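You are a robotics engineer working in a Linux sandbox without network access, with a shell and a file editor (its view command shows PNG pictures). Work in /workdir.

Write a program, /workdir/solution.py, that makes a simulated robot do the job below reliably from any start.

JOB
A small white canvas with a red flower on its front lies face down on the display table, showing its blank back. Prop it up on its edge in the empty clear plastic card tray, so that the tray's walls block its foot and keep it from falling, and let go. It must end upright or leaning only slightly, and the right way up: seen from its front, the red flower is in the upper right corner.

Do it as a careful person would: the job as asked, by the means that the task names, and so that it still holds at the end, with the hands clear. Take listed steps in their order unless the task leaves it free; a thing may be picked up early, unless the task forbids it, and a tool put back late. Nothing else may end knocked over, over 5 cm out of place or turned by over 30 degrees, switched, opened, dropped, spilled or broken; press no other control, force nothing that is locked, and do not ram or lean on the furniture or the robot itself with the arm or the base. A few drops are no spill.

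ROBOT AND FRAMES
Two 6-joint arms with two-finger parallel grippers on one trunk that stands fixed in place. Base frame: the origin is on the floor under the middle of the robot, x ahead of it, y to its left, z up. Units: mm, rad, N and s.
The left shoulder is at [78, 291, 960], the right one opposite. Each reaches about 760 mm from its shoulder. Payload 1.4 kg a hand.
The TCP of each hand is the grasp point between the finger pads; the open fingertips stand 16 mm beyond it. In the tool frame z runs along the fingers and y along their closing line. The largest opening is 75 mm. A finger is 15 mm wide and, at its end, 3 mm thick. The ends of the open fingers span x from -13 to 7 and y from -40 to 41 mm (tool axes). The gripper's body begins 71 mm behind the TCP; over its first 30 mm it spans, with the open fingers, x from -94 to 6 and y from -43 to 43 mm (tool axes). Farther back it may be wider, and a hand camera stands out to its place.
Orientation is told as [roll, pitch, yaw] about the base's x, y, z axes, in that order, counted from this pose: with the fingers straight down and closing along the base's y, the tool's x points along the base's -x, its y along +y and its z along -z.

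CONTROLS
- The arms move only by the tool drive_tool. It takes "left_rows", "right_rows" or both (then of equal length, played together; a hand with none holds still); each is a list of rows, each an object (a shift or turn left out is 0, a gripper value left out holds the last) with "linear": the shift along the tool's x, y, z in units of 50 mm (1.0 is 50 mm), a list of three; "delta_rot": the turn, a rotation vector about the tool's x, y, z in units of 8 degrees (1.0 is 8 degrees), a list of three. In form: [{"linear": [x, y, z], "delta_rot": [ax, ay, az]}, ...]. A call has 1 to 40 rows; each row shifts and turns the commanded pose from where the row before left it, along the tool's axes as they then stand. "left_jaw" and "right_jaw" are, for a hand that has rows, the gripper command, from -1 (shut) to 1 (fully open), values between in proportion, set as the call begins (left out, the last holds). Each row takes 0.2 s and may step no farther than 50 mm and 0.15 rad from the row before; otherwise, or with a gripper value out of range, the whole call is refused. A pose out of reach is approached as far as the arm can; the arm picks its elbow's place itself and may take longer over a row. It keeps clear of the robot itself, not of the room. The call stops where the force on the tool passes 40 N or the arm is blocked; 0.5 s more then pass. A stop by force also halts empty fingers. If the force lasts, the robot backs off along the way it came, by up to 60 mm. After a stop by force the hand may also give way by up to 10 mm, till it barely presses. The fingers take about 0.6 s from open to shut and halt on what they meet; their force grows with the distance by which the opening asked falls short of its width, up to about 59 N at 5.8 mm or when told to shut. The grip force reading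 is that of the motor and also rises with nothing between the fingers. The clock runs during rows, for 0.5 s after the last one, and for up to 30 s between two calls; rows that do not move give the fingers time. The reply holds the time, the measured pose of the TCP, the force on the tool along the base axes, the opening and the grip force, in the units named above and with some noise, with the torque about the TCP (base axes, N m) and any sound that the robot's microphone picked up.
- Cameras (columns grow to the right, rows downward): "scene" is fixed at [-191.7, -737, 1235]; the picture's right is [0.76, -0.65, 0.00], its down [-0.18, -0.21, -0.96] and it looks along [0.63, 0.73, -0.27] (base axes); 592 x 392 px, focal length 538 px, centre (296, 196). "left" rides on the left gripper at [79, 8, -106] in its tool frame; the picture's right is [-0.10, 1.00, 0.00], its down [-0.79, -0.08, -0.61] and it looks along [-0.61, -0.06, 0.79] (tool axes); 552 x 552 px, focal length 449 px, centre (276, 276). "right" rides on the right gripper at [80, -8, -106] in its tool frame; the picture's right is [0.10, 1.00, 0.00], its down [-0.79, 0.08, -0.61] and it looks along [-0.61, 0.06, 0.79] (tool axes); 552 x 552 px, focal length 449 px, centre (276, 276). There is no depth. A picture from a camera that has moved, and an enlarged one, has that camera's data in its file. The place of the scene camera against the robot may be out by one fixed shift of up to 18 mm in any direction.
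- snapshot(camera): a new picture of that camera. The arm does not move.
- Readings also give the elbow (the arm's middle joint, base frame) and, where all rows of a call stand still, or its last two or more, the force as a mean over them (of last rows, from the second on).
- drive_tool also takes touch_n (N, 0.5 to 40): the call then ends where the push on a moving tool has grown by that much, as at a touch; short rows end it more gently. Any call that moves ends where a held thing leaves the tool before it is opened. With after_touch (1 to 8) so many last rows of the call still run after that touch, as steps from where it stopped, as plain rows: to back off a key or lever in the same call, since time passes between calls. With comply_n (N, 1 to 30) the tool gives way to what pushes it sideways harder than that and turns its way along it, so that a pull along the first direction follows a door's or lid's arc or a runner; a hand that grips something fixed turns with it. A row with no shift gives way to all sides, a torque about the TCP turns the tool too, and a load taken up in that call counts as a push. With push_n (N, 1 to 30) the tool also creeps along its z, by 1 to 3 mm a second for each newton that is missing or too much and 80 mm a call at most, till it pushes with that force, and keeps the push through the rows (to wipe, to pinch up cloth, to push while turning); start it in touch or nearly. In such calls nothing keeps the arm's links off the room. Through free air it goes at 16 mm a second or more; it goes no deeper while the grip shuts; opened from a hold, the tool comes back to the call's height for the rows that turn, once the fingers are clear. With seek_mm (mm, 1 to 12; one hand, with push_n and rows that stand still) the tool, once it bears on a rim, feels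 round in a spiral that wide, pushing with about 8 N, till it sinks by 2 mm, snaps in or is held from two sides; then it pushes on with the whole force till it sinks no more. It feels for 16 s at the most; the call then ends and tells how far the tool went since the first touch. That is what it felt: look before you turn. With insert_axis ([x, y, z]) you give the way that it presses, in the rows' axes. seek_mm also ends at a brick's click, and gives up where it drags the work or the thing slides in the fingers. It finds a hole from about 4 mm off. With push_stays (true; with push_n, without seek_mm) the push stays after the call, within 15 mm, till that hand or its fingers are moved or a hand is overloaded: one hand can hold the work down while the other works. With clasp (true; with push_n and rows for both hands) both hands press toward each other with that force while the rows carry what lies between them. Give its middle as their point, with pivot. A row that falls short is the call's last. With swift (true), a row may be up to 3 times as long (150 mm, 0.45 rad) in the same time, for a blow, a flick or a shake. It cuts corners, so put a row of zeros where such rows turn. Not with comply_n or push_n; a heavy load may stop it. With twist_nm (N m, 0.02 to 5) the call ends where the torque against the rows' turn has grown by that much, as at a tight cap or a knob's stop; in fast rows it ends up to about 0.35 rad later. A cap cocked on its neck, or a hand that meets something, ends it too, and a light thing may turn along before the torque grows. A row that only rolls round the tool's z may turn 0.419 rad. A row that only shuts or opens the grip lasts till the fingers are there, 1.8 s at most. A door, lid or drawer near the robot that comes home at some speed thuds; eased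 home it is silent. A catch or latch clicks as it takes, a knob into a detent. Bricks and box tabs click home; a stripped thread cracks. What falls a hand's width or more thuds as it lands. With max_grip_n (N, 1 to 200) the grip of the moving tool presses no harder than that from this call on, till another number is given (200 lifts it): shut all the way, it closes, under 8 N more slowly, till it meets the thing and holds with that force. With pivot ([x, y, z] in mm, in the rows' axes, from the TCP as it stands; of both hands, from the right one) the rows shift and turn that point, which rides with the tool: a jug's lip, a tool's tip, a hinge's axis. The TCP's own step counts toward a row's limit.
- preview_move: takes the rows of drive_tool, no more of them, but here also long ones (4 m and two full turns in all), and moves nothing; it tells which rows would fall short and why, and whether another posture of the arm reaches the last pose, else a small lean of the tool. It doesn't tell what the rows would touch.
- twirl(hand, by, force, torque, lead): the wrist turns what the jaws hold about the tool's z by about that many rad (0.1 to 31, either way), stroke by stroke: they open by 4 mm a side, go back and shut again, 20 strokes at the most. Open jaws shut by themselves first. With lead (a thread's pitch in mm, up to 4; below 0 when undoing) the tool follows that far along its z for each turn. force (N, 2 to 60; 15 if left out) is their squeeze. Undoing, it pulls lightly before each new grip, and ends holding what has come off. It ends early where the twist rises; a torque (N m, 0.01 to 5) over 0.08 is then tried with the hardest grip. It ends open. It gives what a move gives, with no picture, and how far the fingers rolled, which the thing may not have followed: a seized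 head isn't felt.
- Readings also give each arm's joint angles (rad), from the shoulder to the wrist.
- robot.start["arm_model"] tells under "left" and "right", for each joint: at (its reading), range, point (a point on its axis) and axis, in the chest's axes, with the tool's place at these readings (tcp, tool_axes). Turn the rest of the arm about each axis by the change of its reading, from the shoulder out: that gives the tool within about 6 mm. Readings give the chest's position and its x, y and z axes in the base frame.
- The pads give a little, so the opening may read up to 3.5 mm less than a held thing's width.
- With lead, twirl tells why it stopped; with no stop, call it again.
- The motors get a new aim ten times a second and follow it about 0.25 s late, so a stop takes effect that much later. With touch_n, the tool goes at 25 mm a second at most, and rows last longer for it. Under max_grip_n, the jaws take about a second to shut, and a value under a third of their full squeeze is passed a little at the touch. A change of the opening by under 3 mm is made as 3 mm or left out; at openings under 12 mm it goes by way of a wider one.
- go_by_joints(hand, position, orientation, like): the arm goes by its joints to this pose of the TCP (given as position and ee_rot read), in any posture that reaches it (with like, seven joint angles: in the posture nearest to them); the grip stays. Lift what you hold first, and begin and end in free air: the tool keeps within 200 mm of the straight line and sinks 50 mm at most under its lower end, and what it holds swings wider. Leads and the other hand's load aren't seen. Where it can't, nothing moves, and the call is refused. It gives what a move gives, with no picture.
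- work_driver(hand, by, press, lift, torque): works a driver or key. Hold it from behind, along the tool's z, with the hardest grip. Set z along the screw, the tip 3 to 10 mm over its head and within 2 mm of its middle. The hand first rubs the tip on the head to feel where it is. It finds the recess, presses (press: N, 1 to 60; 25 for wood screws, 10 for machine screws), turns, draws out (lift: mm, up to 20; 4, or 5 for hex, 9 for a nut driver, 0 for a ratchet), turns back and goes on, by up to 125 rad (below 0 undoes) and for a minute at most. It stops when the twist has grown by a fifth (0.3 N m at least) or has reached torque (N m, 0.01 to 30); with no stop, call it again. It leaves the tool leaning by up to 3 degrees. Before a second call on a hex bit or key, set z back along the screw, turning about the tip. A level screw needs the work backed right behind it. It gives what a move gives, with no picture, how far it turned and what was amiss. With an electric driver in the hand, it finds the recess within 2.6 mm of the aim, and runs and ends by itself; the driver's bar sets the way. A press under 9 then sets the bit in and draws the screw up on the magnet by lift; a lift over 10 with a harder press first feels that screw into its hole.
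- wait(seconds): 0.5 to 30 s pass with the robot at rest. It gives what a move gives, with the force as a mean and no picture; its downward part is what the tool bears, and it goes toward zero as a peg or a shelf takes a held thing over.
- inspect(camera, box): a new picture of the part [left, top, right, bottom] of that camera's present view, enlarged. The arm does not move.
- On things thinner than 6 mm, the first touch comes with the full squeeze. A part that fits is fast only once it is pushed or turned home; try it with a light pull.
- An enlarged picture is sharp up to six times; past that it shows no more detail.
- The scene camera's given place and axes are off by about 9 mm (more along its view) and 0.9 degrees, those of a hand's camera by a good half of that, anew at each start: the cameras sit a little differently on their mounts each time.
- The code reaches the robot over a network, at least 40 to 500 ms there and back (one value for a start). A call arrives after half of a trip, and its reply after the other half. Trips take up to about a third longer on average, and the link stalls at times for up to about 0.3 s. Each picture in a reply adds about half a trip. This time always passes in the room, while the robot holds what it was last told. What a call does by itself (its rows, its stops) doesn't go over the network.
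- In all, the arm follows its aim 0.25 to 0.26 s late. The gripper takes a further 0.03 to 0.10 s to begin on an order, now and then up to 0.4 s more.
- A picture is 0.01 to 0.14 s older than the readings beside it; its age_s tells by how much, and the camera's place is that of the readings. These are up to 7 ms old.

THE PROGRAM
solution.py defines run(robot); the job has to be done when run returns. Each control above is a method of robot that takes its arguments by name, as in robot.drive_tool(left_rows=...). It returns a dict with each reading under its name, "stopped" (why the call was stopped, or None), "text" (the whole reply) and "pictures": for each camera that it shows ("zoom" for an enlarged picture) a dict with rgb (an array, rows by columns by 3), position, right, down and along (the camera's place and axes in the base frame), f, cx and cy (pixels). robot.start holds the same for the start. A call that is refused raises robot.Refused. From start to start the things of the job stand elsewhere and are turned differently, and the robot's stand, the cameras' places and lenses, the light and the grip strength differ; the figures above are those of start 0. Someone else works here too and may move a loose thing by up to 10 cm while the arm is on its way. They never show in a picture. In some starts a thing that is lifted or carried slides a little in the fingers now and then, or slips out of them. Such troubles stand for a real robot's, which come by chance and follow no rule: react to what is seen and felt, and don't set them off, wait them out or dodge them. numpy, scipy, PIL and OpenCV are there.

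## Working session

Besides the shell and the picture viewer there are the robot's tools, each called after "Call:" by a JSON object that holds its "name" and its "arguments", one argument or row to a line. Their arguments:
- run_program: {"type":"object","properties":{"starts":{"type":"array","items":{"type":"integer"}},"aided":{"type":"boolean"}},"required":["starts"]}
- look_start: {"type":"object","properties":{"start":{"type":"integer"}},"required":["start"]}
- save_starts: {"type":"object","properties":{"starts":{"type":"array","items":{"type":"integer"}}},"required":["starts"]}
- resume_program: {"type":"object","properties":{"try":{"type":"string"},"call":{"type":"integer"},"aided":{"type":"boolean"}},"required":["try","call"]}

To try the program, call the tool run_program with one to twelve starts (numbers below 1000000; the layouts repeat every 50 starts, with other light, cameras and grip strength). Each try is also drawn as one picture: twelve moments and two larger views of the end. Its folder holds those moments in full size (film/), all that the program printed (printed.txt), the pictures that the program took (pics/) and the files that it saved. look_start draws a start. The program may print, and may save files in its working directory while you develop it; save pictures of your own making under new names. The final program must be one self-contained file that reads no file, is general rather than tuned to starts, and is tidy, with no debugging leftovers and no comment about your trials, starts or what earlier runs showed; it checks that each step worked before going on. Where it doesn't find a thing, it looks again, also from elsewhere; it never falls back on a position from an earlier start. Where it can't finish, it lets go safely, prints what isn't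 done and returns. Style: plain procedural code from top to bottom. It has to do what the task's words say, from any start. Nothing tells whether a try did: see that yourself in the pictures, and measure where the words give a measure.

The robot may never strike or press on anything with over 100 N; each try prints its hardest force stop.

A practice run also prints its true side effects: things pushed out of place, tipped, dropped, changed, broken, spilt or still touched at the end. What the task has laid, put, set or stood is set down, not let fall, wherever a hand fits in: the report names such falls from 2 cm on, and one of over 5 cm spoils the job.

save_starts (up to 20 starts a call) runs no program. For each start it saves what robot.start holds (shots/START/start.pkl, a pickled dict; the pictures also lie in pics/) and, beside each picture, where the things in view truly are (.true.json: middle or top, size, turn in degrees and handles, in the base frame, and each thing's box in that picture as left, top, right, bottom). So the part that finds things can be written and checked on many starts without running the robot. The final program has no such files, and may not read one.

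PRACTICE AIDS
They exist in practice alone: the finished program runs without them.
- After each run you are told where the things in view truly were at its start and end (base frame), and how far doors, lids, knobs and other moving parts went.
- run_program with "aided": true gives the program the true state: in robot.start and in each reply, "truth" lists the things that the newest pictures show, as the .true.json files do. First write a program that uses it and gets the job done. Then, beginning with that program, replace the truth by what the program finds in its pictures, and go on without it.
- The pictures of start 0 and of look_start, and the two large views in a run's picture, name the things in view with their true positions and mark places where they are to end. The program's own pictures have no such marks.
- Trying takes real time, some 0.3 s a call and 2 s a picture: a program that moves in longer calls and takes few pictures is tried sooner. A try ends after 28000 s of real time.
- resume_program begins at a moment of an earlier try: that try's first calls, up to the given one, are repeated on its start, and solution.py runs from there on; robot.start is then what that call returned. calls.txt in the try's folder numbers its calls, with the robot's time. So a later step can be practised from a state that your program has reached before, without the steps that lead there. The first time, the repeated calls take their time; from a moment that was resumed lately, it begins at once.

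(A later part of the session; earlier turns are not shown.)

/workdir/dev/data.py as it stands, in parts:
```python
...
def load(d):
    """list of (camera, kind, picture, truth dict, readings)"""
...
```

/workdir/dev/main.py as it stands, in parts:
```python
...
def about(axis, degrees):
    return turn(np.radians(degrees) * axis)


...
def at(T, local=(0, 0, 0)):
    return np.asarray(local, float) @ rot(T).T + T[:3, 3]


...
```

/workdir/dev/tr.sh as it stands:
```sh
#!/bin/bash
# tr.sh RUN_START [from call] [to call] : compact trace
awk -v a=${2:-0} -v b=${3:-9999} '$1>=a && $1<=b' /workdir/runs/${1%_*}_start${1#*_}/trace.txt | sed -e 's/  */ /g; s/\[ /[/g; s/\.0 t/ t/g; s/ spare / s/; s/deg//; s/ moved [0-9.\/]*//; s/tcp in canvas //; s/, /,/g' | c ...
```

View /tmp/a.png

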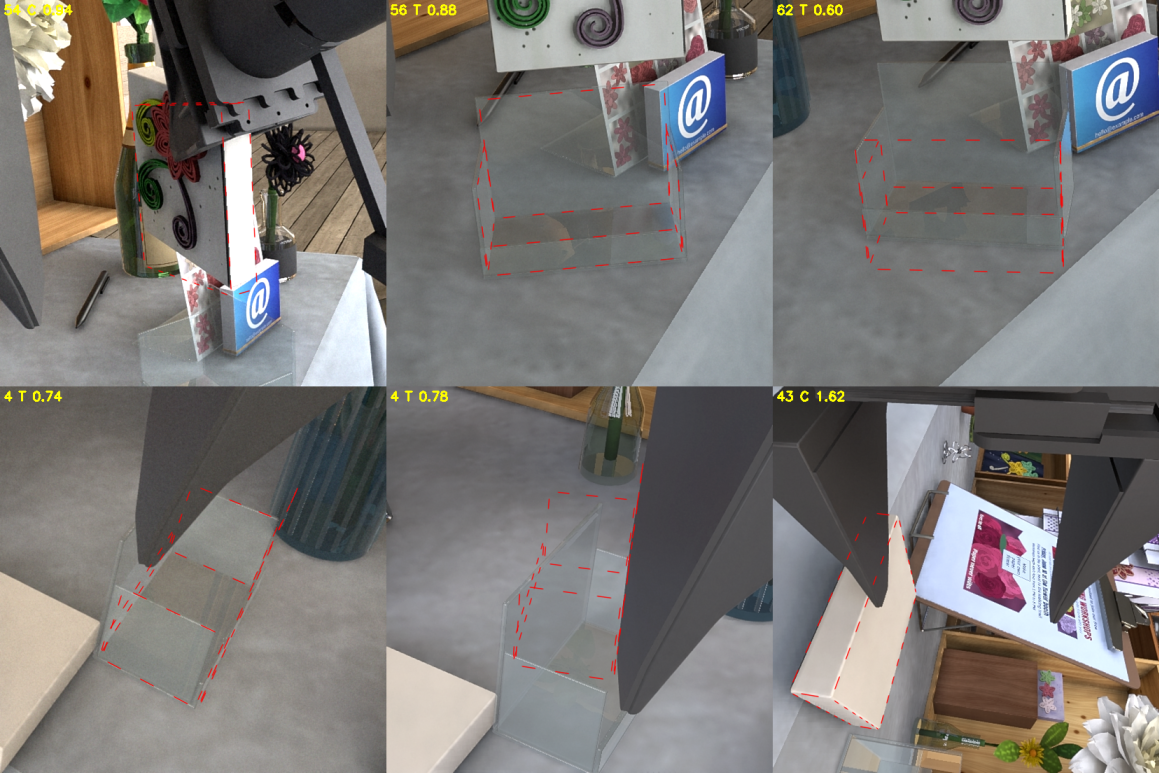

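```bash
cd /workdir/dev; cat > rel.py <<'E'
import sys,pickle,glob
from main import *
np.set_printoptions(precision=0,suppress=True,linewidth=220)
def tp(t): return np.array((t.get('centre') or t.get('top'))[:2]+[740.])
for r in sys.argv[1:]:
  for d in sorted(glob.glob(f'/workdir/runs/{r}_start*'),key=lambda s:int(s.split('start')[1])):
    L=pickle.load(open(d+'/log.pkl','rb')); eT=None; o=[]; eA=None
    for e in L:
        if e[0]!='fit' or 'T' not in e[6]: continue
        if e[2]=='T': eT=at(e[4][0])-tp(e[6]['T']); yaw=e[6]['T']['yaw']; R=about(Z,(yaw+90)%180-90)
        elif eT is not None and abs(e[4][0][2,2])>.8 and np.linalg.norm(at(e[4][0])[:2]-tp(e[6]['T'])[:2])<70:
            o.append((at(e[4][0])-e[6]['C']['centre']-eT)@R)
    if o: print(d[-12:],f'hd {(yaw+90)%180-90:.0f} n {len(o)} mean',np.mean(o,0),'sd',np.std(o,0),'along',np.array(o)[:14,0])
E
python rel.py 020 021 022; ./tr.sh 022_4 53 96 | grep "FIT\|> bring" | cut -c1-130 | head -30
```

```text
s/020_start0 hd 13 n 13 mean [ 0. -5. -2.] sd [1. 3. 2.] along [-2. -1. -1. -1.  2.  1.  1.  1.  1.  1.  1.  1.  1.]
s/021_start1 hd 9 n 6 mean [-0. -2. -0.] sd [0. 1. 0.] along [-0. -0.  0. -0.  0. -0.]
s/021_start2 hd -22 n 5 mean [-3.  4.  3.] sd [1. 0. 0.] along [-3. -3. -2. -3. -3.]
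s/021_start3 hd 13 n 5 mean [-0. -0.  1.] sd [1. 3. 1.] along [-1. -1. -2. -0.  2.]
/021_start25 hd 1 n 6 mean [-1.  0.  3.] sd [1. 1. 1.] along [-1. -2. -1. -0. -0.  0.]
s/022_start4 hd -35 n 16 mean [-8.  6.  5.] sd [5. 4. 1.] along [-25.  -7.  -8. -11. -10. -10.  -3.  -6.  -9.  -6.  -6.  -7.  -7.  -6.]
s/022_start6 hd 20 n 14 mean [1. 8. 3.] sd [1. 5. 4.] along [1. 2. 2. 2. 1. 1. 1. 1. 3. 3. 1. 1. 1. 1.]
s/022_start7 hd -36 n 2 mean [  2.  -0. -12.] sd [6. 3. 2.] along [-4.  8.]
s/022_start8 hd -3 n 6 mean [ 1. -0. -1.] sd [3. 4. 2.] along [-2. -1. -0.  0.  1.  6.]
s/022_start9 hd 7 n 11 mean [ 1.  1. -0.] sd [1. 3. 2.] along [0. 1. 2. 1. 1. 2. 1. 0. 1. 1. 0.]
/022_start10 hd -18 n 7 mean [-3.  2.  1.] sd [4. 5. 1.] along [-11.  -3.  -3.  -2.  -2.  -2.   3.]
 55 120.5 FIT T [655.6 -126.8 743.9 hx143.3 upz+ t1.1] score 1.02 | C=[659,-95,924] y146 t1 T=[666,-102,785] y145 t0
 56 120.5 FIT T [655.9 -127.2 743.3 hx142.9 upz+ t1.4] score 1.37 | C=[659,-95,924] y146 t1 T=[666,-102,785] y145 t0
 59 124.9 FIT C [636.9 -105.5 932.7 hx-37.3 upz+ t1.4] score 1.07 | C=[657,-110,922] y145 t0 T=[666,-102,785] y145 t0
 62 129.2 FIT C [654.4 -135.9 920.1 hx-35.5 upz+ t0.7] score 1.29 | C=[667,-120,912] y145 t2 T=[666,-102,785] y145 t0
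 64 132.1 FIT C [649.8 -113.8 921.4 hx-37.7 upz+ t0.3] score 1.43 | C=[662,-99,913] y144 t1 T=[666,-102,785] y145 t0
 68 138.3 FIT C [650.5 -118.4 881.9 hx-38.4 upz+ t7.2] score 1.16 | C=[665,-106,872] y144 t9 T=[666,-102,785] y145 t0
 70 141.0 FIT C [654.3 -121.6 880.3 hx-36.5 upz+ t11.4] score 1.29 | C=[668,-108,872] y145 t11 T=[666,-102,785] y145 t0
 72 146.4 FIT C [660.3 -117.1 867.3 hx-37.7 upz+ t3.9] score 1.32 | C=[675,-102,859] y144 t5 T=[666,-102,785] y145 t0
 72 146.4 > bring_over_tray
 75 152.2 FIT T [653.1 -123.5 745.7 hx142.7 upz+ t1.1] score 1.06 | C=[663,-103,913] y144 t1 T=[666,-102,785] y145 t0
 76 152.2 FIT T [653.6 -125.2 744.8 hx142.9 upz+ t1.2] score 1.48 | C=[663,-103,913] y144 t1 T=[666,-102,785] y145 t0
 79 156.5 FIT C [647.9 -119.6 914.7 hx-36.5 upz+ t2.7] score 1.26 | C=[660,-102,907] y145 t0 T=[666,-102,785] y145 t0
 81 159.3 FIT C [646.6 -111.0 923.9 hx-37.7 upz+ t1.4] score 1.48 | C=[660,-96,915] y144 t3 T=[666,-102,785] y145 t0
 84 164.7 FIT C [649.5 -117.5 882.4 hx-38.0 upz+ t7.8] score 1.14 | C=[665,-105,872] y144 t9 T=[666,-102,785] y145 t0
 86 170.6 FIT C [658.7 -117.4 865.5 hx-37.1 upz+ t5.9] score 1.42 | C=[673,-102,857] y144 t6 T=[668,-104,788] y145 t3
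 86 170.6 > bring_over_tray
 89 176.5 FIT T [657.1 -121.3 745.5 hx143.5 upz+ t1.1] score 1.13 | C=[664,-101,915] y144 t2 T=[666,-103,785] y145 t0
 90 176.5 FIT T [657.7 -122.7 744.5 hx143.5 upz+ t1.2] score 1.50 | C=[664,-101,915] y144 t2 T=[666,-103,785] y145 t0
 92 179.6 FIT C [654.2 -107.9 921.9 hx-36.8 upz+ t0.7] score 1.49 | C=[664,-96,913] y145 t1 T=[666,-103,785] y145 t0
 96 185.8 FIT C [653.7 -114.5 881.9 hx-37.1 upz+ t8.5] score 1.24 | C=[665,-103,873] y145 t9 T=[666,-103,785] y145 t0
```

```bash
cd /workdir/dev; ls; wc -l parts/*; cat build.sh; cat parts/a_geometry.py parts/b_arms.py
```

```text
__pycache__
aik.py
base.py
build.sh
data.py
e1.py
e2.py
e3.py
e4.py
e5.py
e6.py
e7.py
f2.py
feas.py
j1.py
kin.py
lays.py
main.py
mont.py
parts
plan.py
plan2.py
rel.py
show.py
summ.py
t1.py
t2.py
t3.py
t4.py
t5.py
t6.py
t7.py
t8.py
tr.sh
v1.py
v2.py
v3.py
v4.py
v5.py
vis.py
wrap.py
x1.py
x2.py
  121 parts/a_geometry.py
  140 parts/b_arms.py
  210 parts/c_vision.py
  400 parts/d_job.py
  871 total
#!/bin/bash
cd /workdir/dev; cat parts/*.py > main.py
if [ "$1" = final ]; then cp main.py ../solution.py; else cat main.py wrap.py $1 > ../solution.py; fi
python -m pyflakes main.py 2>/dev/null || python -m py_compile main.py
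"""Stand the face-down flower canvas upright in the clear card tray.

The left hand draws the canvas part way over the table's edge and then watches with its camera.
The right hand takes the canvas by its faces, stands it up, takes it again from above and sets it
into the tray. Lengths are in mm. A pose is a 4 x 4 matrix. The canvas's axes are x along its
width, y out of its front and z to the top of the picture; the tray's are x along it and y
toward its tall wall.
"""
import itertools
from types import SimpleNamespace

import cv2
import numpy as np
from scipy.ndimage import gaussian_filter1d
from scipy.spatial.transform import Rotation

X, Y, Z = np.eye(3)
TABLE = 740.0
HALF = np.array([54.0, 12.5, 61.0])
CANVAS_BOXES = [[(-53.7, -12.3, -60.7), (53.7, 9.3, 60.7)]]
TRAY_FLOOR = 2.5
OVER_WALL = 120.0
TRAY_LEEWAY = [30, 30, 3, 1, 1, 30]
TRAY_BOXES = [[(-59.5, -30.5, 1.2), (59.5, 30.5, 1.2)],
              [(-59.5, 30, 2), (59.5, 30, 89.8)],
              [(-59.5, -30, 2), (59.5, -30, 21.5)],
              [(-59, -28.5, 2), (-59, 28.5, 60)],
              [(59, -28.5, 2), (59, 28.5, 60)]]
OVER_EDGE = 20.0
FINGERTIP = np.array([7.0, 0.0, 16.0])
JOINTS = [0, 1, 3, 4, 5, 6]
JOINT_LAG = np.array([3.3, 13, 7.5, 7, 4.5, 4.5]) / 1000
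LOAD_SAG = np.array([0, -6, -4, -13, 0, 0]) / 1000
PROFILE_STEP = 0.35


class Setback(Exception):
    """A step did not work out; the job goes on from a fresh look."""


# Geometry

def unit(v):
    return v / (np.linalg.norm(v, axis=-1, keepdims=True) + 1e-12)


def turn(vector):
    return cv2.Rodrigues(np.asarray(vector, float))[0]


def turn_of(R):
    return Rotation.from_matrix(R).as_rotvec()


def about(axis, degrees):
    return turn(np.radians(degrees) * axis)


def heading_of(v):
    return np.degrees(np.arctan2(v[1], v[0]))


def pose(R=np.eye(3), position=(0, 0, 0)):
    T = np.eye(4)
    T[:3, :3], T[:3, 3] = R, position
    return T


def rot(T):
    return T[:3, :3]


def at(T, local=(0, 0, 0)):
    return np.asarray(local, float) @ rot(T).T + T[:3, 3]


def moved(T, shift):
    return pose(rot(T), at(T) + shift)


def inverse(T):
    return np.linalg.inv(T)


def between(A, B, share):
    R = turn(share * turn_of(rot(B) @ rot(A).T)) @ rot(A)
    return pose(R, at(A) + share * (at(B) - at(A)))


def apart(A, B):
    """Distance in mm and angle in degrees between two poses."""
    return np.linalg.norm(at(A) - at(B)), np.degrees(np.linalg.norm(turn_of(rot(A) @ rot(B).T)))


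def close(A, B, mm, degrees):
    distance, angle = apart(A, B)
    return distance <= mm and angle <= degrees


def pointing(heading, dip):
    """Tool axes with the fingers along a heading, dipped below level, closing sideways."""
    return about(Z, heading) @ about(Y, 90 + dip)


def height(canvas):
    """How far the canvas's lowest corner is above the table."""
    return at(canvas)[2] - np.abs(rot(canvas)[2]) @ HALF - TABLE


def at_height(canvas, clearance):
    return moved(canvas, (clearance - height(canvas)) * Z)


def at_rest(canvas):
    """The canvas set squarely on the table on the face that is most nearly down."""
    up = rot(canvas)[:, np.abs(rot(canvas)[2]).argmax()]
    axis = np.cross(up * np.sign(up[2]), Z)
    R = turn(unit(axis) * np.arcsin(np.linalg.norm(axis))) @ rot(canvas)
    return at_height(pose(R, at(canvas)), 0)


# Arms

def make_arm(robot, name):
    start = robot.start
    model = {key: np.array(value, float) for key, value in start['arm_model'][name].items()}
    arm = SimpleNamespace(
        robot=robot, name=name, chest=pose(np.array(start['chest axes']).T, start['chest position']),
        axes=unit(model['axis'][JOINTS]), points=model['point'][JOINTS], home=model['at'][JOINTS],
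        limits=model['range'][JOINTS].T, tool=pose(model['tool_axes'].T, model['tcp']),
        sag=np.zeros(6), tilt=np.eye(3), offset=np.zeros(3), grip=None, spot=None)
    upper, fore = unit(np.diff(arm.points[1:4], axis=0))
    arm.straight = arm.home[2] - np.arccos(upper @ fore)
    take_readings(arm, start)
    arm.aim = arm.q.copy()
    arm.lens = start['pictures'][name]
    arm.camera = inverse(forward(arm, arm.q)[0]) @ camera_pose(arm.lens)
    return arm


def take_readings(arm, reply):
    arm.q = np.array(reply[arm.name + '_joint angles'], float)[JOINTS]
    arm.width = reply[arm.name + '_width']


def forward(arm, q):
    """The tool's pose by the motors at the joint angles q, and the joints' axes and places."""
    R, t = rot(arm.chest), at(arm.chest)
    axes, points = [], []
    for axis, point, change in zip(arm.axes, arm.points, q - arm.home):
        axes.append(R @ axis)
        points.append(R @ point + t)
        R = R @ turn(axis * change)
        t = points[-1] - R @ point
    return pose(R, t) @ arm.tool, np.array(axes), np.array(points)


def hand(arm):
    """The tool's pose, corrected by what the cameras have shown."""
    T = forward(arm, arm.q)[0]
    return pose(arm.tilt @ rot(T), at(T) + arm.offset)


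def correct(arm, true_hand):
    T = forward(arm, arm.q)[0]
    arm.tilt, arm.offset = rot(true_hand) @ rot(T).T, at(true_hand) - at(T)


def solve(arm, goal):
    """Joint angles for a tool pose, and the degrees to spare there (negative if out of reach)."""
    R, position = arm.tilt.T @ rot(goal), at(goal) - arm.offset
    lowest, highest = arm.limits.copy()
    lowest[2] = arm.straight + 0.2
    answers = []
    for q in (np.array([0.5, 1.0, 1.3, 0.0, 1.57, 0.0]), arm.q):
        for _ in range(40):
            T, axes, points = forward(arm, q)
            error = np.r_[(position - at(T)) / 200, turn_of(R @ rot(T).T)]
            J = np.hstack([np.cross(axes, at(T) - points) / 200, axes])
            step = np.linalg.solve(J @ J.T + 1e-3 * np.eye(6), J @ error)
            before, q = q, np.clip(q + step * min(1, 0.4 / (np.abs(step).max() + 1e-9)), lowest, highest)
            if np.abs(q - before).max() < 1e-4:
                break
        spare = np.minimum(q - lowest, highest - q) * [1, 1, 0.4, 1, 1, 1]
        answers.append((q, np.degrees(spare.min() - np.linalg.norm(error))))
        if answers[-1][1] > -10:
            break
    return max(answers, key=lambda answer: answer[1])


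def easiest(arm, options, poses_of, wanted=5):
    """The first option whose poses all leave the joints room, or else the best one in reach."""
    best, most = None, 0
    for option in options:
        spare = 90
        for goal in poses_of(option):
            spare = min(spare, solve(arm, goal)[1])
            if spare <= most:
                break
        if spare >= wanted:
            return option
        if spare > most:
            best, most = option, spare
    return best


def drive(arm, rows, jaw=None, **limits):
    if jaw is not None:
        limits[arm.name + '_jaw'] = jaw
    for first in range(0, len(rows), 40):
        reply = arm.robot.drive_tool(**{arm.name + '_rows': rows[first:first + 40]}, **limits)
        take_readings(arm, reply)
        if reply['stopped'] or 'out of reach' in reply['text']:
            arm.aim = arm.q.copy()
            raise Setback(reply['stopped'] or f'the {arm.name} arm fell short')


def open_to(arm, width, **limits):
    drive(arm, [{}] * 2, jaw=width / 37.5 - 1, **limits)


def rows_to(arm, aim, pace):
    """Rows that take the commanded joint angles straight to a new aim."""
    aim, count = np.clip(aim, *(arm.limits + [[0.01], [-0.01]])), 1
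    while True:
        path = [forward(arm, angles)[0] for angles in np.linspace(arm.aim, aim, count + 1)]
        steps = [inverse(A) @ B for A, B in zip(path, path[1:])]
        if all(close(step, pose(), pace, min(0.3 * pace, 8)) for step in steps):
            break
        count += 1 + count // 4
    arm.aim = aim
    return [{'linear': (at(step) / 50).tolist(), 'delta_rot': (turn_of(rot(step)) / np.radians(8)).tolist()}
            for step in steps if not close(step, pose(), 0.01, 0.01)]


def go(arm, *goals, pace=25, free=True):
    """Move through tool poses, aiming each soft joint past its goal by its friction and its sag."""
    answers = [solve(arm, goal) for goal in goals]
    if min(spare for _, spare in answers) < -3:
        raise Setback(f'a pose is out of reach of the {arm.name} arm')
    rows, q = [], arm.q
    sag = arm.sag + (0 if arm.grip is None else LOAD_SAG)
    for wanted, _ in answers:
        way = np.sign(wanted - q) * (np.abs(wanted - q) > 0.2 * JOINT_LAG)
        taut = np.where(way, q + sag + way * JOINT_LAG, arm.aim)
        rows += rows_to(arm, taut, 25) + rows_to(arm, taut + wanted - q, pace)
        q = wanted
    drive(arm, rows + [{}])
    if free:
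        arm.sag = np.clip(arm.sag + 0.3 * np.abs(way) * (q - arm.q), -0.03, 0.03)


def settle(arm, *goals, pace=25, within=3.0):
    """Move, then repeat the last pose till the readings agree with it."""
    go(arm, *goals, pace=pace)
    for _ in range(4):
        if close(hand(arm), goals[-1], within, 1.2):
            break
        go(arm, goals[-1], pace=pace)
```

```bash
cd /workdir/dev; cat parts/c_vision.py
```

```text
# Pictures

def camera_pose(picture):
    return pose(np.array([picture['right'], picture['down'], picture['along']]).T, picture['position'])


def view_of(arm, picture):
    return SimpleNamespace(rgb=np.asarray(picture['rgb']), pose=hand(arm) @ arm.camera, f=picture['f'],
                           centre=np.array([picture['cx'], picture['cy']]))


def look(arm):
    return view_of(arm, arm.robot.snapshot(camera=arm.name)['pictures'][arm.name])


def look_closely(arm, target, radius):
    """An enlarged picture of what lies within a radius of a point."""
    whole = view_of(arm, arm.lens)
    size = len(whole.rgb)
    half = min(whole.f * radius / np.linalg.norm(target - at(whole.pose)), size / 2)
    middle = np.clip(project(whole, target), half, size - half)
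    box = np.round(np.r_[middle - half, middle + half]).astype(int).tolist()
    return view_of(arm, arm.robot.inspect(camera=arm.name, box=box)['pictures']['zoom'])


def viewpoint(arm, target, distance, heading, down, off_axis):
    """The tool pose from which its camera sees a target some degrees off its axis, clear of the fingers."""
    ray = pointing(heading, down)[:, 2]
    R = pointing(heading, down + np.degrees(np.arccos(arm.camera[2, 2])) - off_axis)
    return pose(R, target - distance * ray - R @ at(arm.camera))


def project(view, points):
    local = (points - at(view.pose)) @ rot(view.pose)
    return view.centre + view.f * local[..., :2] / np.maximum(local[..., 2:], 1.0)


def sample(view, image, points):
    pixels = (project(view, points) - 0.5).reshape(len(points), -1, 2).astype(np.float32)
    values = cv2.remap(image, pixels, None, cv2.INTER_LINEAR, borderMode=cv2.BORDER_CONSTANT, borderValue=[np.nan] * 4)
    return values.reshape(points.shape[:-1] + image.shape[2:])


def channels(view, where, blur):
    """Log brightness, greenness and warmth, blurred by so many mm at the given point."""
    r, g, b = np.log(view.rgb.astype(np.float32) + 10).transpose(2, 0, 1)
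    pixels = blur * view.f / np.linalg.norm(where - at(view.pose))
    return cv2.GaussianBlur(np.dstack([(r + g + b) / 3, g - 0.75 * r - 0.25 * b, r - b]), (0, 0), max(0.6, pixels))


def without(view, image, canvas):
    """The image with the canvas blanked out, so that its edges are not taken for another thing's."""
    corners = at(canvas, (HALF + 2) * list(itertools.product((-1, 1), repeat=3)))
    outline = cv2.convexHull(project(view, corners).astype(np.int32))
    hidden = cv2.fillConvexPoly(np.zeros(image.shape[:2], np.uint8), outline, 1)
    image = image.copy()
    image[hidden > 0] = np.nan
    return image


def edge_pieces(boxes, length):
    """The edges of boxes cut into pieces: middle, half of the piece, and the two faces' normals."""
    pieces = []
    for (low, high), k in itertools.product(np.array(boxes, float), range(3)):
        i, j = (k + 1) % 3, (k + 2) % 3
        count = round((high[k] - low[k]) / length)
        axes = np.eye(3)
        for side_i, side_j, n in itertools.product((-1, 1), (-1, 1), range(count)):
            where = np.zeros(3)
            where[[i, j, k]] = (side_i + 1) / 2, (side_j + 1) / 2, (n + 0.5) / count
            pieces.append([low + where * (high - low), axes[k] * (high[k] - low[k]) / count / 2,
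                           side_i * axes[i], side_j * axes[j]])
    return np.array(pieces)


CANVAS = edge_pieces(CANVAS_BOXES, 16)
TRAY = np.array([piece for piece in edge_pieces(TRAY_BOXES, 20) if piece[0, 2] != 2])


def seen_pieces(view, model, T, inner):
    """The model's outline in a view, with or without its inner edges, and the way across each piece."""
    middle, half, first, second = (model @ rot(T).T).transpose(1, 0, 2)
    middle = middle + at(T)
    ray = unit(middle - at(view.pose))
    facing = ((first * ray).sum(1) < 0).astype(int) + ((second * ray).sum(1) < 0)
    across = np.cross(half, ray)
    keep = (facing >= 1 if inner else facing == 1) & (np.linalg.norm(across, axis=1) > 2)
    across = unit(across) * np.sign((across * (first + second)).sum(1))[:, None]
    return middle[keep], half[keep], across[keep]


def search(view, model, feature, poses, reach, gap, count):
    """Slide poses over the table; give those whose outlines have most of the feature inside and least outside."""
    steps = np.arange(-reach, reach + 1, 5.0)
    shifts = np.stack(np.meshgrid(steps, steps, [0.0]), -1).reshape(-1, 3)
    scores = []
    for T in poses:
        middle, _, across = seen_pieces(view, model, T, False)
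        points = shifts[:, None] + middle
        contrast = sample(view, feature, points - gap * across) - sample(view, feature, points + gap * across)
        scores.append(np.nan_to_num(np.clip(contrast, -1, 1)).mean(1))
    scores, found = np.array(scores), []
    for _ in range(count):
        k, i = np.unravel_index(scores.argmax(), scores.shape)
        found.append(moved(poses[k], shifts[i]))
        alike = [apart(T, poses[k])[1] < 20 for T in poses]
        scores[np.ix_(alike, np.linalg.norm(shifts - shifts[i], axis=1) < 15)] = -1
    return found


def edge_strength(view, image, model, T, reach):
    """How much of an edge the picture shows at each offset across each piece of the model."""
    middle, half, across = seen_pieces(view, model, T, model is CANVAS)
    count = round(reach / PROFILE_STEP) + 1
    offsets = np.arange(-count, count + 1) * PROFILE_STEP
    points = (middle[:, None, None] + offsets[:, None, None] * across[:, None, None]
              + np.linspace(-0.9, 0.9, 24)[:, None] * half[:, None, None])
    profile = sample(view, image, points).mean(2)
    slope = np.nan_to_num(profile[:, :-2] - profile[:, 2:])
    if model is CANVAS:
        strength = np.linalg.norm(slope, axis=2) / 0.06
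    else:
        energy = np.minimum((slope[..., 0] / 0.01) ** 2, 40) + np.clip(slope[..., 1] / 0.003, 0, 3) ** 2
        strength = np.sqrt(gaussian_filter1d(energy, 1 / PROFILE_STEP, axis=1, mode='nearest')) / 4
    return middle, across, offsets[1:-1], strength


def refine(view, image, model, guess, leeway):
    """Fit the model's edges to the picture's, within a leeway (mm along, degrees about the guess's own axes)."""
    axes = np.kron(np.eye(2), rot(guess))
    T, prior = guess, axes / np.square(leeway) @ axes.T
    for spread in (4, 4, 2.5, 1.5, 1, 0.7, 0.7):
        middle, across, offsets, strength = edge_strength(view, image, model, T, 3 * spread + 3)
        before, after = np.roll(strength, 1, 1), np.roll(strength, -1, 1)
        peaks = (strength >= before) * (strength > after) * np.minimum(strength, 1) ** 2
        peaks[:, [0, -1]] = 0
        curve = np.minimum(before - 2 * strength + after, -1e-6)
        places = offsets + PROFILE_STEP * np.clip(0.5 * (before - after) / curve, -0.5, 0.5)
        J = np.hstack([across, np.radians(np.cross(middle - at(T), across))])
        drift = np.r_[at(T) - at(guess), np.degrees(turn_of(rot(T) @ rot(guess).T))]
        step = np.zeros(6)
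        for _ in range(6):
            near = peaks * np.exp(-0.5 * ((places - (J @ step)[:, None]) / spread) ** 2)
            total = near.sum(1)
            weight = total / (total + 0.15) / spread ** 2
            aim = (near * places).sum(1) / (total + 1e-9)
            step = np.linalg.solve((J.T * weight) @ J + prior, J.T @ (weight * aim) - prior @ drift)
        T = pose(turn(np.radians(step[3:])) @ rot(T), at(T) + step[:3])
    _, _, offsets, strength = edge_strength(view, image, model, T, 8)
    on_edge = np.abs(offsets) < 0.8
    energy = strength ** 2 + 0.003
    contrast = energy[:, on_edge].mean(1) / np.quantile(energy, 0.6, axis=1)
    clearness = np.log(0.3 + 0.7 * contrast).clip(max=2)[strength[:, on_edge].any(1)]
    return T, clearness.sum() / max(len(clearness), 0.75 * len(strength)) - 0.01 * drift @ prior @ drift


def best_fit(view, model, guesses, leeway, canvas=None):
    """The best fit from several guesses and its score: near 0 for none, 2 for clear edges all round."""
    image = channels(view, at(guesses[0]), 0.3)
    if canvas is not None:
        image = without(view, image, canvas)
    return max((refine(view, image, model, guess, leeway) for guess in guesses), key=lambda fit: fit[1])


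def find_lying_canvas(view, around, reach):
    image = channels(view, around, 2.8)
    pale = (image[..., 0] + 0.5 * image[..., 2]) / 0.25
    poses = [at_rest(pose(about(Z, angle) @ about(X, -90), around)) for angle in range(-88, 90, 8)]
    guesses = search(view, CANVAS, pale, poses, reach, 7, 6)
    guesses += [guess @ pose(about(Y, 90 * np.sign(guess[1, 0] + 1e-6))) for guess in guesses]
    return best_fit(view, CANVAS, guesses, [50, 25, 50, 4, 30, 4])


def tray_guesses(view, around, reach, canvas):
    fine, wide = channels(view, around, 1.6), channels(view, around, 4)
    busy = cv2.blur(np.abs(fine - wide) @ np.float32([1 / 0.12, 1 / 0.03, 1 / 0.04]), (5, 5))
    tint = np.where(busy < 1, fine[..., 1] / 0.015, np.float32(np.nan))
    poses = [pose(about(Z, angle), [*around[:2], TABLE]) for angle in range(0, 360, 8)]
    return search(view, TRAY, without(view, tint, canvas), poses, reach, 4, 8)


def find_table_edge(view, canvas, guess, reach, swing):
    """The table's front edge, a mild step in smooth cloth, as a pose with x pointing onto the table."""
    depths, along = np.arange(-reach - 10, reach + 10, 0.5), np.arange(-240, 240, 3.0)
    image = without(view, channels(view, at(canvas), 0.6), canvas)
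    beside = guess @ pose(position=at(inverse(guess) @ canvas) * Y)
    best, most = None, 0.12
    for angle in np.arange(-swing, swing + 0.1, 0.5):
        line = beside @ pose(about(Z, angle))
        rows = sample(view, image, at(line, depths[:, None, None] * X + along[:, None] * Y))
        jump = np.nan_to_num(rows[:-6] - rows[6:]).reshape(len(depths) - 6, -1, 16, 3)
        size = np.linalg.norm(np.clip(jump / [0.06, 0.03, 0.03], -2, 2).mean(2), axis=2)
        size = np.minimum(size, 1) + 0.2 * size
        mild = np.abs(jump[..., 0]).mean(2) < 0.5
        scores = gaussian_filter1d(((size - gaussian_filter1d(size, 24, axis=0)) * mild).mean(1), 2)
        if scores.max() > most:
            best, most = line @ pose(position=depths[scores.argmax() + 3] * X), scores.max()
    return best


def flower_place(view, canvas):
    """Where the red lies on the canvas's front, in its own axes; None if too little shows."""
    x, z = np.meshgrid(np.arange(-50, 51, 2.0), np.arange(-56, 57, 2.0))
    points = np.dstack([x, np.full(x.shape, HALF[1]), z])
    colours = sample(view, channels(view, at(canvas), 1.0), at(canvas, points))
    colours -= np.nanmedian(colours, axis=(0, 1))
    red = (colours[..., 1] < -0.3) & (colours[..., 2] > 0.4)
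    return points[red].mean(0) if red.mean() > 0.04 else None
```

```bash
cd /workdir/dev; cat parts/d_job.py
```

```text
# Finding things

def match(arm, view, seen, known):
    """Correct the arm's pose, and its view's, so that a thing seen comes to lie where it is known to be."""
    correct(arm, known @ inverse(seen) @ hand(arm))
    view.pose = hand(arm) @ arm.camera


def level(arm, view, canvas):
    """Take a resting canvas as the measure of what is level and where the table is."""
    rest = at_rest(canvas)
    drift = at(rest @ inverse(canvas) @ hand(arm)) - at(hand(arm))
    rest = moved(rest, -drift * [1, 1, 0])
    match(arm, view, canvas, rest)
    return rest


def find_tray(arm, view, around, reach, canvas, known=None):
    """The tray's pose, if it shows clearly or shows where it is known to be."""
    guesses = tray_guesses(view, around, reach, canvas) + ([] if known is None else [known])
    rough, _ = best_fit(view, TRAY, guesses, TRAY_LEEWAY, canvas)
    zoom = look_closely(arm, at(rough) + 35 * Z, 125)
    tray, score = best_fit(zoom, TRAY, [rough] + guesses, TRAY_LEEWAY, canvas)
    confirmed = known is not None and close(tray, known, 20, 6)
    return pose(about(Z, heading_of(rot(tray)[:, 0])), at(tray)) if score > (0.5 if confirmed else 0.9) else None


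def park(arm):
    go(arm, pose(pointing(0, 70), [380, 350 if arm.name == 'left' else -350, 1000]), pace=40)


def survey(left, right):
    """Look over the table, from one place after another, till the canvas, the table's edge and the tray are found."""
    park(left)
    for arm, heading, y in ((right, 30, -35), (left, -35, -35), (right, 10, -150), (left, -10, 100)):
        target = np.array([630.0, y, TABLE])
        go(arm, viewpoint(arm, target, 450, heading, 50, 15), pace=40)
        view = look(arm)
        canvas, score = find_lying_canvas(view, target, 220)
        if score > 1.6:
            canvas = level(arm, view, canvas)
            edge = find_table_edge(view, canvas, pose(position=[at(canvas)[0] - 90, 0, TABLE]), 110, 15)
            tray = find_tray(arm, view, target - 30 * Y, 190, canvas)
            if edge is not None and tray is not None:
                park(arm)
                return SimpleNamespace(canvas=canvas, edge=edge, tray=tray)
        park(arm)
    raise Setback('the canvas and the tray were not found')


def inset(thing, edge):
    """How far a pose lies in from the table's edge."""
    return at(inverse(edge) @ thing)[0]


# Drawing the canvas over the table's edge

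def look_from_near(arm, scene):
    for _ in range(3):
        target = at(scene.canvas)
        options = [viewpoint(arm, target, distance, heading, down, 12)
                   for heading in (-10, -20, -30) for down in (30, 22) for distance in (270, 320)]
        go(arm, easiest(arm, options, lambda goal: [goal]))
        view = look(arm)
        canvas, score = find_lying_canvas(view, target, 120)
        if score < 1.4:
            break
        scene.canvas = level(arm, view, canvas)
        if np.linalg.norm(at(scene.canvas) - target) < 35:
            scene.edge = find_table_edge(view, scene.canvas, scene.edge, 35, 7)
            if scene.edge is None:
                raise Setback("the table's edge was not seen")
            return
    raise Setback('the canvas was not where it had been seen')


def pull(arm, scene, distance):
    """Hook the shut fingers over the canvas's far edge and draw it toward the robot."""
    canvas, inward, leftward = scene.canvas, rot(scene.edge)[:, 0], rot(scene.edge)[:, 1]
    start = at(canvas) + 12 * leftward
    local, way = (start - at(canvas)) @ rot(canvas), inward @ rot(canvas)
    far = start + inward * np.min((HALF - local * np.sign(way)) / (np.abs(way) + 1e-9)) + HALF[1] * Z

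    def strokes(option):
        dip, swing = option
        R = pointing(heading_of(inward) + swing, dip)
        depth = min(13, 20 * np.tan(np.radians(dip)))
        hooked = pose(R, far + depth / np.sin(np.radians(dip)) * R[:, 2] - R @ FINGERTIP)
        return [moved(hooked, 5 * inward), moved(hooked, 5 * inward + 35 * Z), moved(hooked, -distance * inward)]

    option = easiest(arm, itertools.product((35, 30, 25, 20), (0, -10, -20)), strokes, 3)
    if option is None:
        raise Setback("the canvas's far edge is out of reach")
    behind, above, drawn = strokes(option)
    open_to(arm, 0, max_grip_n=10)
    go(arm, moved(above, 25 * Z - 50 * inward), above)
    settle(arm, behind, pace=10, within=4)
    go(arm, drawn, pace=6, free=False)
    go(arm, moved(drawn, 6 * inward + 12 * Z), moved(drawn, 60 * Z), pace=12)
    open_to(arm, 75)


def draw_over_edge(arm, scene):
    look_from_near(arm, scene)
    extra = 0.0
    for _ in range(6):
        missing = inset(scene.canvas, scene.edge) - OVER_EDGE
        if missing < 5:
            return
        distance = missing + extra
        pull(arm, scene, distance)
        scene.canvas = moved(scene.canvas, -missing * rot(scene.edge)[:, 0])
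        look_from_near(arm, scene)
        extra = np.clip(extra + 0.7 * (inset(scene.canvas, scene.edge) - OVER_EDGE), -8, 10)
    raise Setback("the canvas did not come over the table's edge")


# Watching from the side

def watch(arm, target, headings):
    """Post the camera to the left of the work, where it sees a target between the open fingers."""
    options = [viewpoint(arm, target, distance, heading + 3, down, 8)
               for heading in headings for down in (25, 20) for distance in (480, 440)]
    post = easiest(arm, options, lambda goal: [goal])
    if post is None:
        raise Setback('there is no place to watch from')
    go(arm, moved(hand(arm), max(0, 930 - at(hand(arm))[2]) * Z), post)
    return look(arm)


def start_watching(arm, scene):
    """Take the scene as the watching camera shows it."""
    view = watch(arm, at(standing_spot(scene)) + 50 * Z, (-63, -58, -53))
    canvas, _ = find_lying_canvas(view, at(scene.canvas), 120)
    zoom = look_closely(arm, at(canvas), 110)
    canvas, score = best_fit(zoom, CANVAS, [canvas], [20, 20, 20, 4, 4, 4])
    canvas = level(arm, zoom, canvas)
    if score < 1.4 or not close(canvas, scene.canvas, 30, 10):
        raise Setback('the canvas was not where it had been seen')
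    view.pose = zoom.pose
    scene.canvas, scene.edge = canvas, canvas @ inverse(scene.canvas) @ scene.edge
    tray = find_tray(arm, view, at(scene.tray), 130, canvas, scene.tray)
    if tray is not None:
        scene.tray = tray


def held(arm):
    return hand(arm) @ arm.grip


def carry(arm, *goals, **manner):
    go(arm, *[goal @ inverse(arm.grip) for goal in goals], **manner)


def see_held(arm, watcher):
    """See the held canvas. It can slide only along the pads; the rest of the difference corrects the arm's pose."""
    arm.tilt = np.eye(3)
    expected = held(arm)
    view = look_closely(watcher, at(expected), 130)
    guesses = [expected @ pose(about(Y, angle), [x, 0, z])
               for x in (0, -12, 12) for z in (0, -10, -20, 10) for angle in (0, -9, 9)]
    canvas, score = best_fit(view, CANVAS, guesses, [15, 8, 15, 1.5, 8, 2])
    if score < 1:
        raise Setback('the canvas was not seen in the hand')
    seen = inverse(hand(arm)) @ canvas
    arm.grip = pose(turn(Y * turn_of(rot(seen) @ rot(arm.grip).T)) @ rot(arm.grip), at(seen) * [1, 0, 1])
    correct(arm, canvas @ inverse(arm.grip))
    return view


def hold_at(arm, watcher, goal, within):
    for _ in range(4):
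        settle(arm, goal @ inverse(arm.grip), pace=15, within=max(2.5, within / 2))
        view = see_held(arm, watcher)
        if close(held(arm), goal, within, 2.5):
            break
    return view


# Standing the canvas up

def corner_grip(side, dip, depth, drop):
    """The canvas's pose in a hand that holds it by its faces, near an upper corner."""
    return inverse(pose(pointing(90 + 90 * side, dip), [side * (HALF[0] - depth), 0, HALF[2] - drop]))


def backed(tool, distance):
    return tool @ pose(position=-distance * Z)


def shut_on_canvas(arm, grip):
    open_to(arm, 0, max_grip_n=35)
    drive(arm, [{}] * 2)
    if not 18 < arm.width < 29:
        raise Setback('the fingers did not get the canvas')
    arm.grip = grip


def standing_spot(scene):
    """Where the lying canvas is to be stood up: where it lies, but well in from the table's edge."""
    along, top = rot(scene.canvas)[:, 0], rot(scene.canvas)[:, 2]
    shift = (50 - inset(scene.canvas, scene.edge)) * rot(scene.edge)[:, 0] + 12 * top
    return at_rest(pose(np.array([along, np.cross(Z, along), Z]).T, at(scene.canvas) + shift))


def pick_up(arm, scene):
    """Take the lying canvas by its faces where it juts out."""
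    canvas, edge, inward, spot = scene.canvas, scene.edge, rot(scene.edge)[:, 0], standing_spot(scene)
    scene.side = -np.sign(rot(canvas)[:, 0] @ inward)

    def grasp(dip):
        tool = canvas @ inverse(corner_grip(scene.side, dip, 15, 35))
        return moved(tool, (-4 - inset(tool @ pose(position=16 * Z), edge)) * inward)

    def poses(dip):
        standing = spot @ inverse(canvas) @ grasp(dip)
        return [grasp(dip), backed(grasp(dip), 50), standing, moved(standing, 30 * Z)]

    dip = easiest(arm, sorted(range(-30, 36, 5), key=lambda dip: abs(dip - 12)), poses)
    if dip is None:
        raise Setback('the canvas cannot be reached by its faces')
    tool = grasp(dip)
    outlook = moved(tool @ pose(position=[50, 0, -80]), 75 * Z)
    go(arm, moved(outlook, 70 * Z), outlook, pace=30)
    view = look(arm)
    seen, score = find_lying_canvas(view, at(canvas), 60)
    if score < 1.2 or not close(seen, canvas, 30, 10):
        raise Setback('the canvas was not where it had been seen')
    match(arm, view, seen, canvas)
    go(arm, moved(backed(tool, 60), 30 * Z), backed(tool, 55), pace=20)
    open_to(arm, 60)
    settle(arm, backed(tool, 20), pace=12, within=3.5)
    open_to(arm, 37)
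    go(arm, tool, pace=8, free=False)
    shut_on_canvas(arm, inverse(tool) @ canvas)
    arm.spot = spot


def set_down(arm, watcher, goal):
    """Lower the held canvas till it rests at a pose."""
    for press in (3, 7):
        carry(arm, moved(goal, -press * Z), pace=8, free=False)
        see_held(arm, watcher)
        if height(held(arm)) - height(goal) < 2.5:
            return
    raise Setback('the canvas did not come down')


def stand_up(arm, watcher):
    lying, spot = held(arm), arm.spot
    path = [at_height(pose(rot(between(lying, spot, share)), at(between(lying, spot, share ** 0.5))), clearance)
            for share, clearance in ((0.01, 14), (0.12, 24), (0.3, 32), (0.5, 32), (0.75, 32), (1, 32))]
    carry(arm, *path, pace=15)
    view = see_held(arm, watcher)
    flower = flower_place(view, held(arm))
    hold_at(arm, watcher, at_height(spot, 12), 6)
    set_down(arm, watcher, spot)


# Setting the canvas into the tray

def seat(tray, end, lean, yaw):
    R = rot(tray) @ about(Z, 180 * end + yaw) @ about(X, lean)
    return at_height(pose(R, at(tray) + 20 * R[:, 2] - 5 * rot(tray)[:, 1]), TRAY_FLOOR)


def tipped(goal, side, angle, shift, clearance):
    """A seated pose raised, tipped about its near lower corner and shifted away from the near wall."""
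    corner = pose(position=HALF * [side, 0, -1])
    return at_height(goal @ corner @ pose(about(Y, side * angle), -side * shift * X) @ inverse(corner), clearance)


def crossing(scene, goal):
    """Where the canvas comes over the tray's tall wall: near the table's edge, away from what stands behind."""
    back = scene.side * rot(goal)[:, 0]
    shift = np.clip(inset(goal, scene.edge) - 55, 0, 100) * max(0, -back @ rot(scene.edge)[:, 0])
    return at_height(moved(goal, shift * back), OVER_WALL)


def plan_placing(arm, scene, canvas, grips):
    """Choose a seat in the tray, and one of the grips, with which the arm gets the canvas there."""
    options = sorted(itertools.product((0, 1), range(-15, 16, 5), (0, -4, 4, -8, 8), range(len(grips))),
                     key=lambda option: abs(option[1]) + 1.2 * abs(option[2]) + 0.5 * option[3])

    def poses(option):
        goal = seat(scene.tray, *option[:3])
        stages = [goal, tipped(goal, scene.side, 10, 5, 72), crossing(scene, goal), canvas, at_height(canvas, OVER_WALL)]
        return [stage @ inverse(grips[option[3]]) for stage in stages]

    option = easiest(arm, options, poses, 4)
    if option is None:
        raise Setback('the tray is out of reach')
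    return seat(scene.tray, *option[:3]), grips[option[3]]


def take_again(arm, scene, grip):
    """With the fingers loosely round the standing canvas, slide the hand to another grip."""
    holding, tool = hand(arm), scene.canvas @ inverse(grip)
    arm.grip = None
    open_to(arm, 52)
    settle(arm, *[between(holding, tool, share) for share in (0.25, 0.5, 0.75, 1)], pace=12, within=4)
    shut_on_canvas(arm, inverse(hand(arm)) @ scene.canvas)


def in_tray(canvas, tray):
    """Whether both lower corners of the canvas are down between the tray's walls."""
    corners = at(inverse(tray) @ canvas, HALF * [[-1, 0, -1], [1, 0, -1]])
    return bool((np.abs(corners) < [62, 25, 54]).all())


def bring_over_tray(arm, watcher, scene):
    """Carry the canvas over the tray's tall wall; give its seat, or None if the tray has been moved."""
    lifted = at_height(held(arm), OVER_WALL)
    goal, _ = plan_placing(arm, scene, lifted, [arm.grip])
    over = crossing(scene, goal)
    carry(arm, *[between(lifted, over, share) for share in np.linspace(0, 1, 5)], pace=20)
    headings = sorted(range(-68, -42, 5), key=lambda heading: abs(about(Z, heading)[:, 0] @ rot(goal)[:, 0]))
    for choice in (headings, headings[3:], headings[::-1]):
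        view = watch(watcher, 0.7 * at(goal) + 0.3 * at(over), choice)
        tray = find_tray(watcher, view, at(scene.tray), 130, held(arm), scene.tray)
        if tray is not None:
            break
    else:
        raise Setback('the tray was not where it had been seen')
    before, scene.tray = scene.tray, tray
    if not close(tray, before, 20, 6):
        return None
    goal = tray @ inverse(before) @ goal
    hold_at(arm, watcher, crossing(scene, goal), 8)
    carry(arm, at_height(crossing(scene, goal), 76), pace=12)
    view = hold_at(arm, watcher, tipped(goal, scene.side, 10, 5, 72), 3.5)
    return goal


def set_into_tray(arm, watcher, scene):
    carry(arm, at_height(held(arm), OVER_WALL), pace=15)
    see_held(arm, watcher)
    for _ in range(5):
        goal = bring_over_tray(arm, watcher, scene)
        if goal is not None:
            carry(arm, *[tipped(goal, scene.side, *stage) for stage in ((10, 5, 49), (10, -4, 49), (0, -6, 42))],
                  pace=6, free=False)
            see_held(arm, watcher)
            if in_tray(held(arm), scene.tray):
                break
    else:
        raise Setback('the canvas did not go into the tray')
    goal = tipped(goal, scene.side, 0, -3, TRAY_FLOOR)
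    carry(arm, at_height(goal, 14), pace=8, free=False)
    see_held(arm, watcher)
    set_down(arm, watcher, goal)
    release(arm)


def release(arm):
    holding = hand(arm)
    arm.grip = None
    open_to(arm, 42)
    go(arm, moved(backed(holding, 12), 12 * Z), moved(backed(holding, 55), 35 * Z), pace=10, free=False)
    go(arm, moved(backed(holding, 120), 60 * Z))
    open_to(arm, 75)


def let_go(arm):
    """Put a held canvas back on the table, and draw the hand back."""
    if arm.grip is not None and arm.width > 18:
        canvas = held(arm)
        clearance = 30 if close(canvas, arm.spot, 45, 180) else OVER_WALL
        path = [at_height(between(canvas, arm.spot, share), clearance) for share in np.linspace(0, 1, 5)]
        carry(arm, *path, pace=15)
        carry(arm, moved(arm.spot, -5 * Z), pace=8, free=False)
    if at(hand(arm))[0] > 470:
        release(arm)
    park(arm)


def do_job(left, right):
    scene = survey(left, right)
    draw_over_edge(left, scene)
    start_watching(left, scene)
    pick_up(right, scene)
    stand_up(right, left)
    scene.canvas = at_rest(held(right))
    grips = [corner_grip(scene.side, dip, 35, 32) for dip in (25, 20, 30, 15, 35, 10, 40)]
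    _, grip = plan_placing(right, scene, scene.canvas, grips)
    take_again(right, scene, grip)
    set_into_tray(right, left, scene)
    look_closely(left, at(scene.tray) + 60 * Z, 125)


def run(robot):
    left, right = make_arm(robot, 'left'), make_arm(robot, 'right')
    for _ in range(3):
        try:
            do_job(left, right)
            return
        except Setback as setback:
            print(f'Setback: {setback}.')
        let_go(left)
        let_go(right)
```

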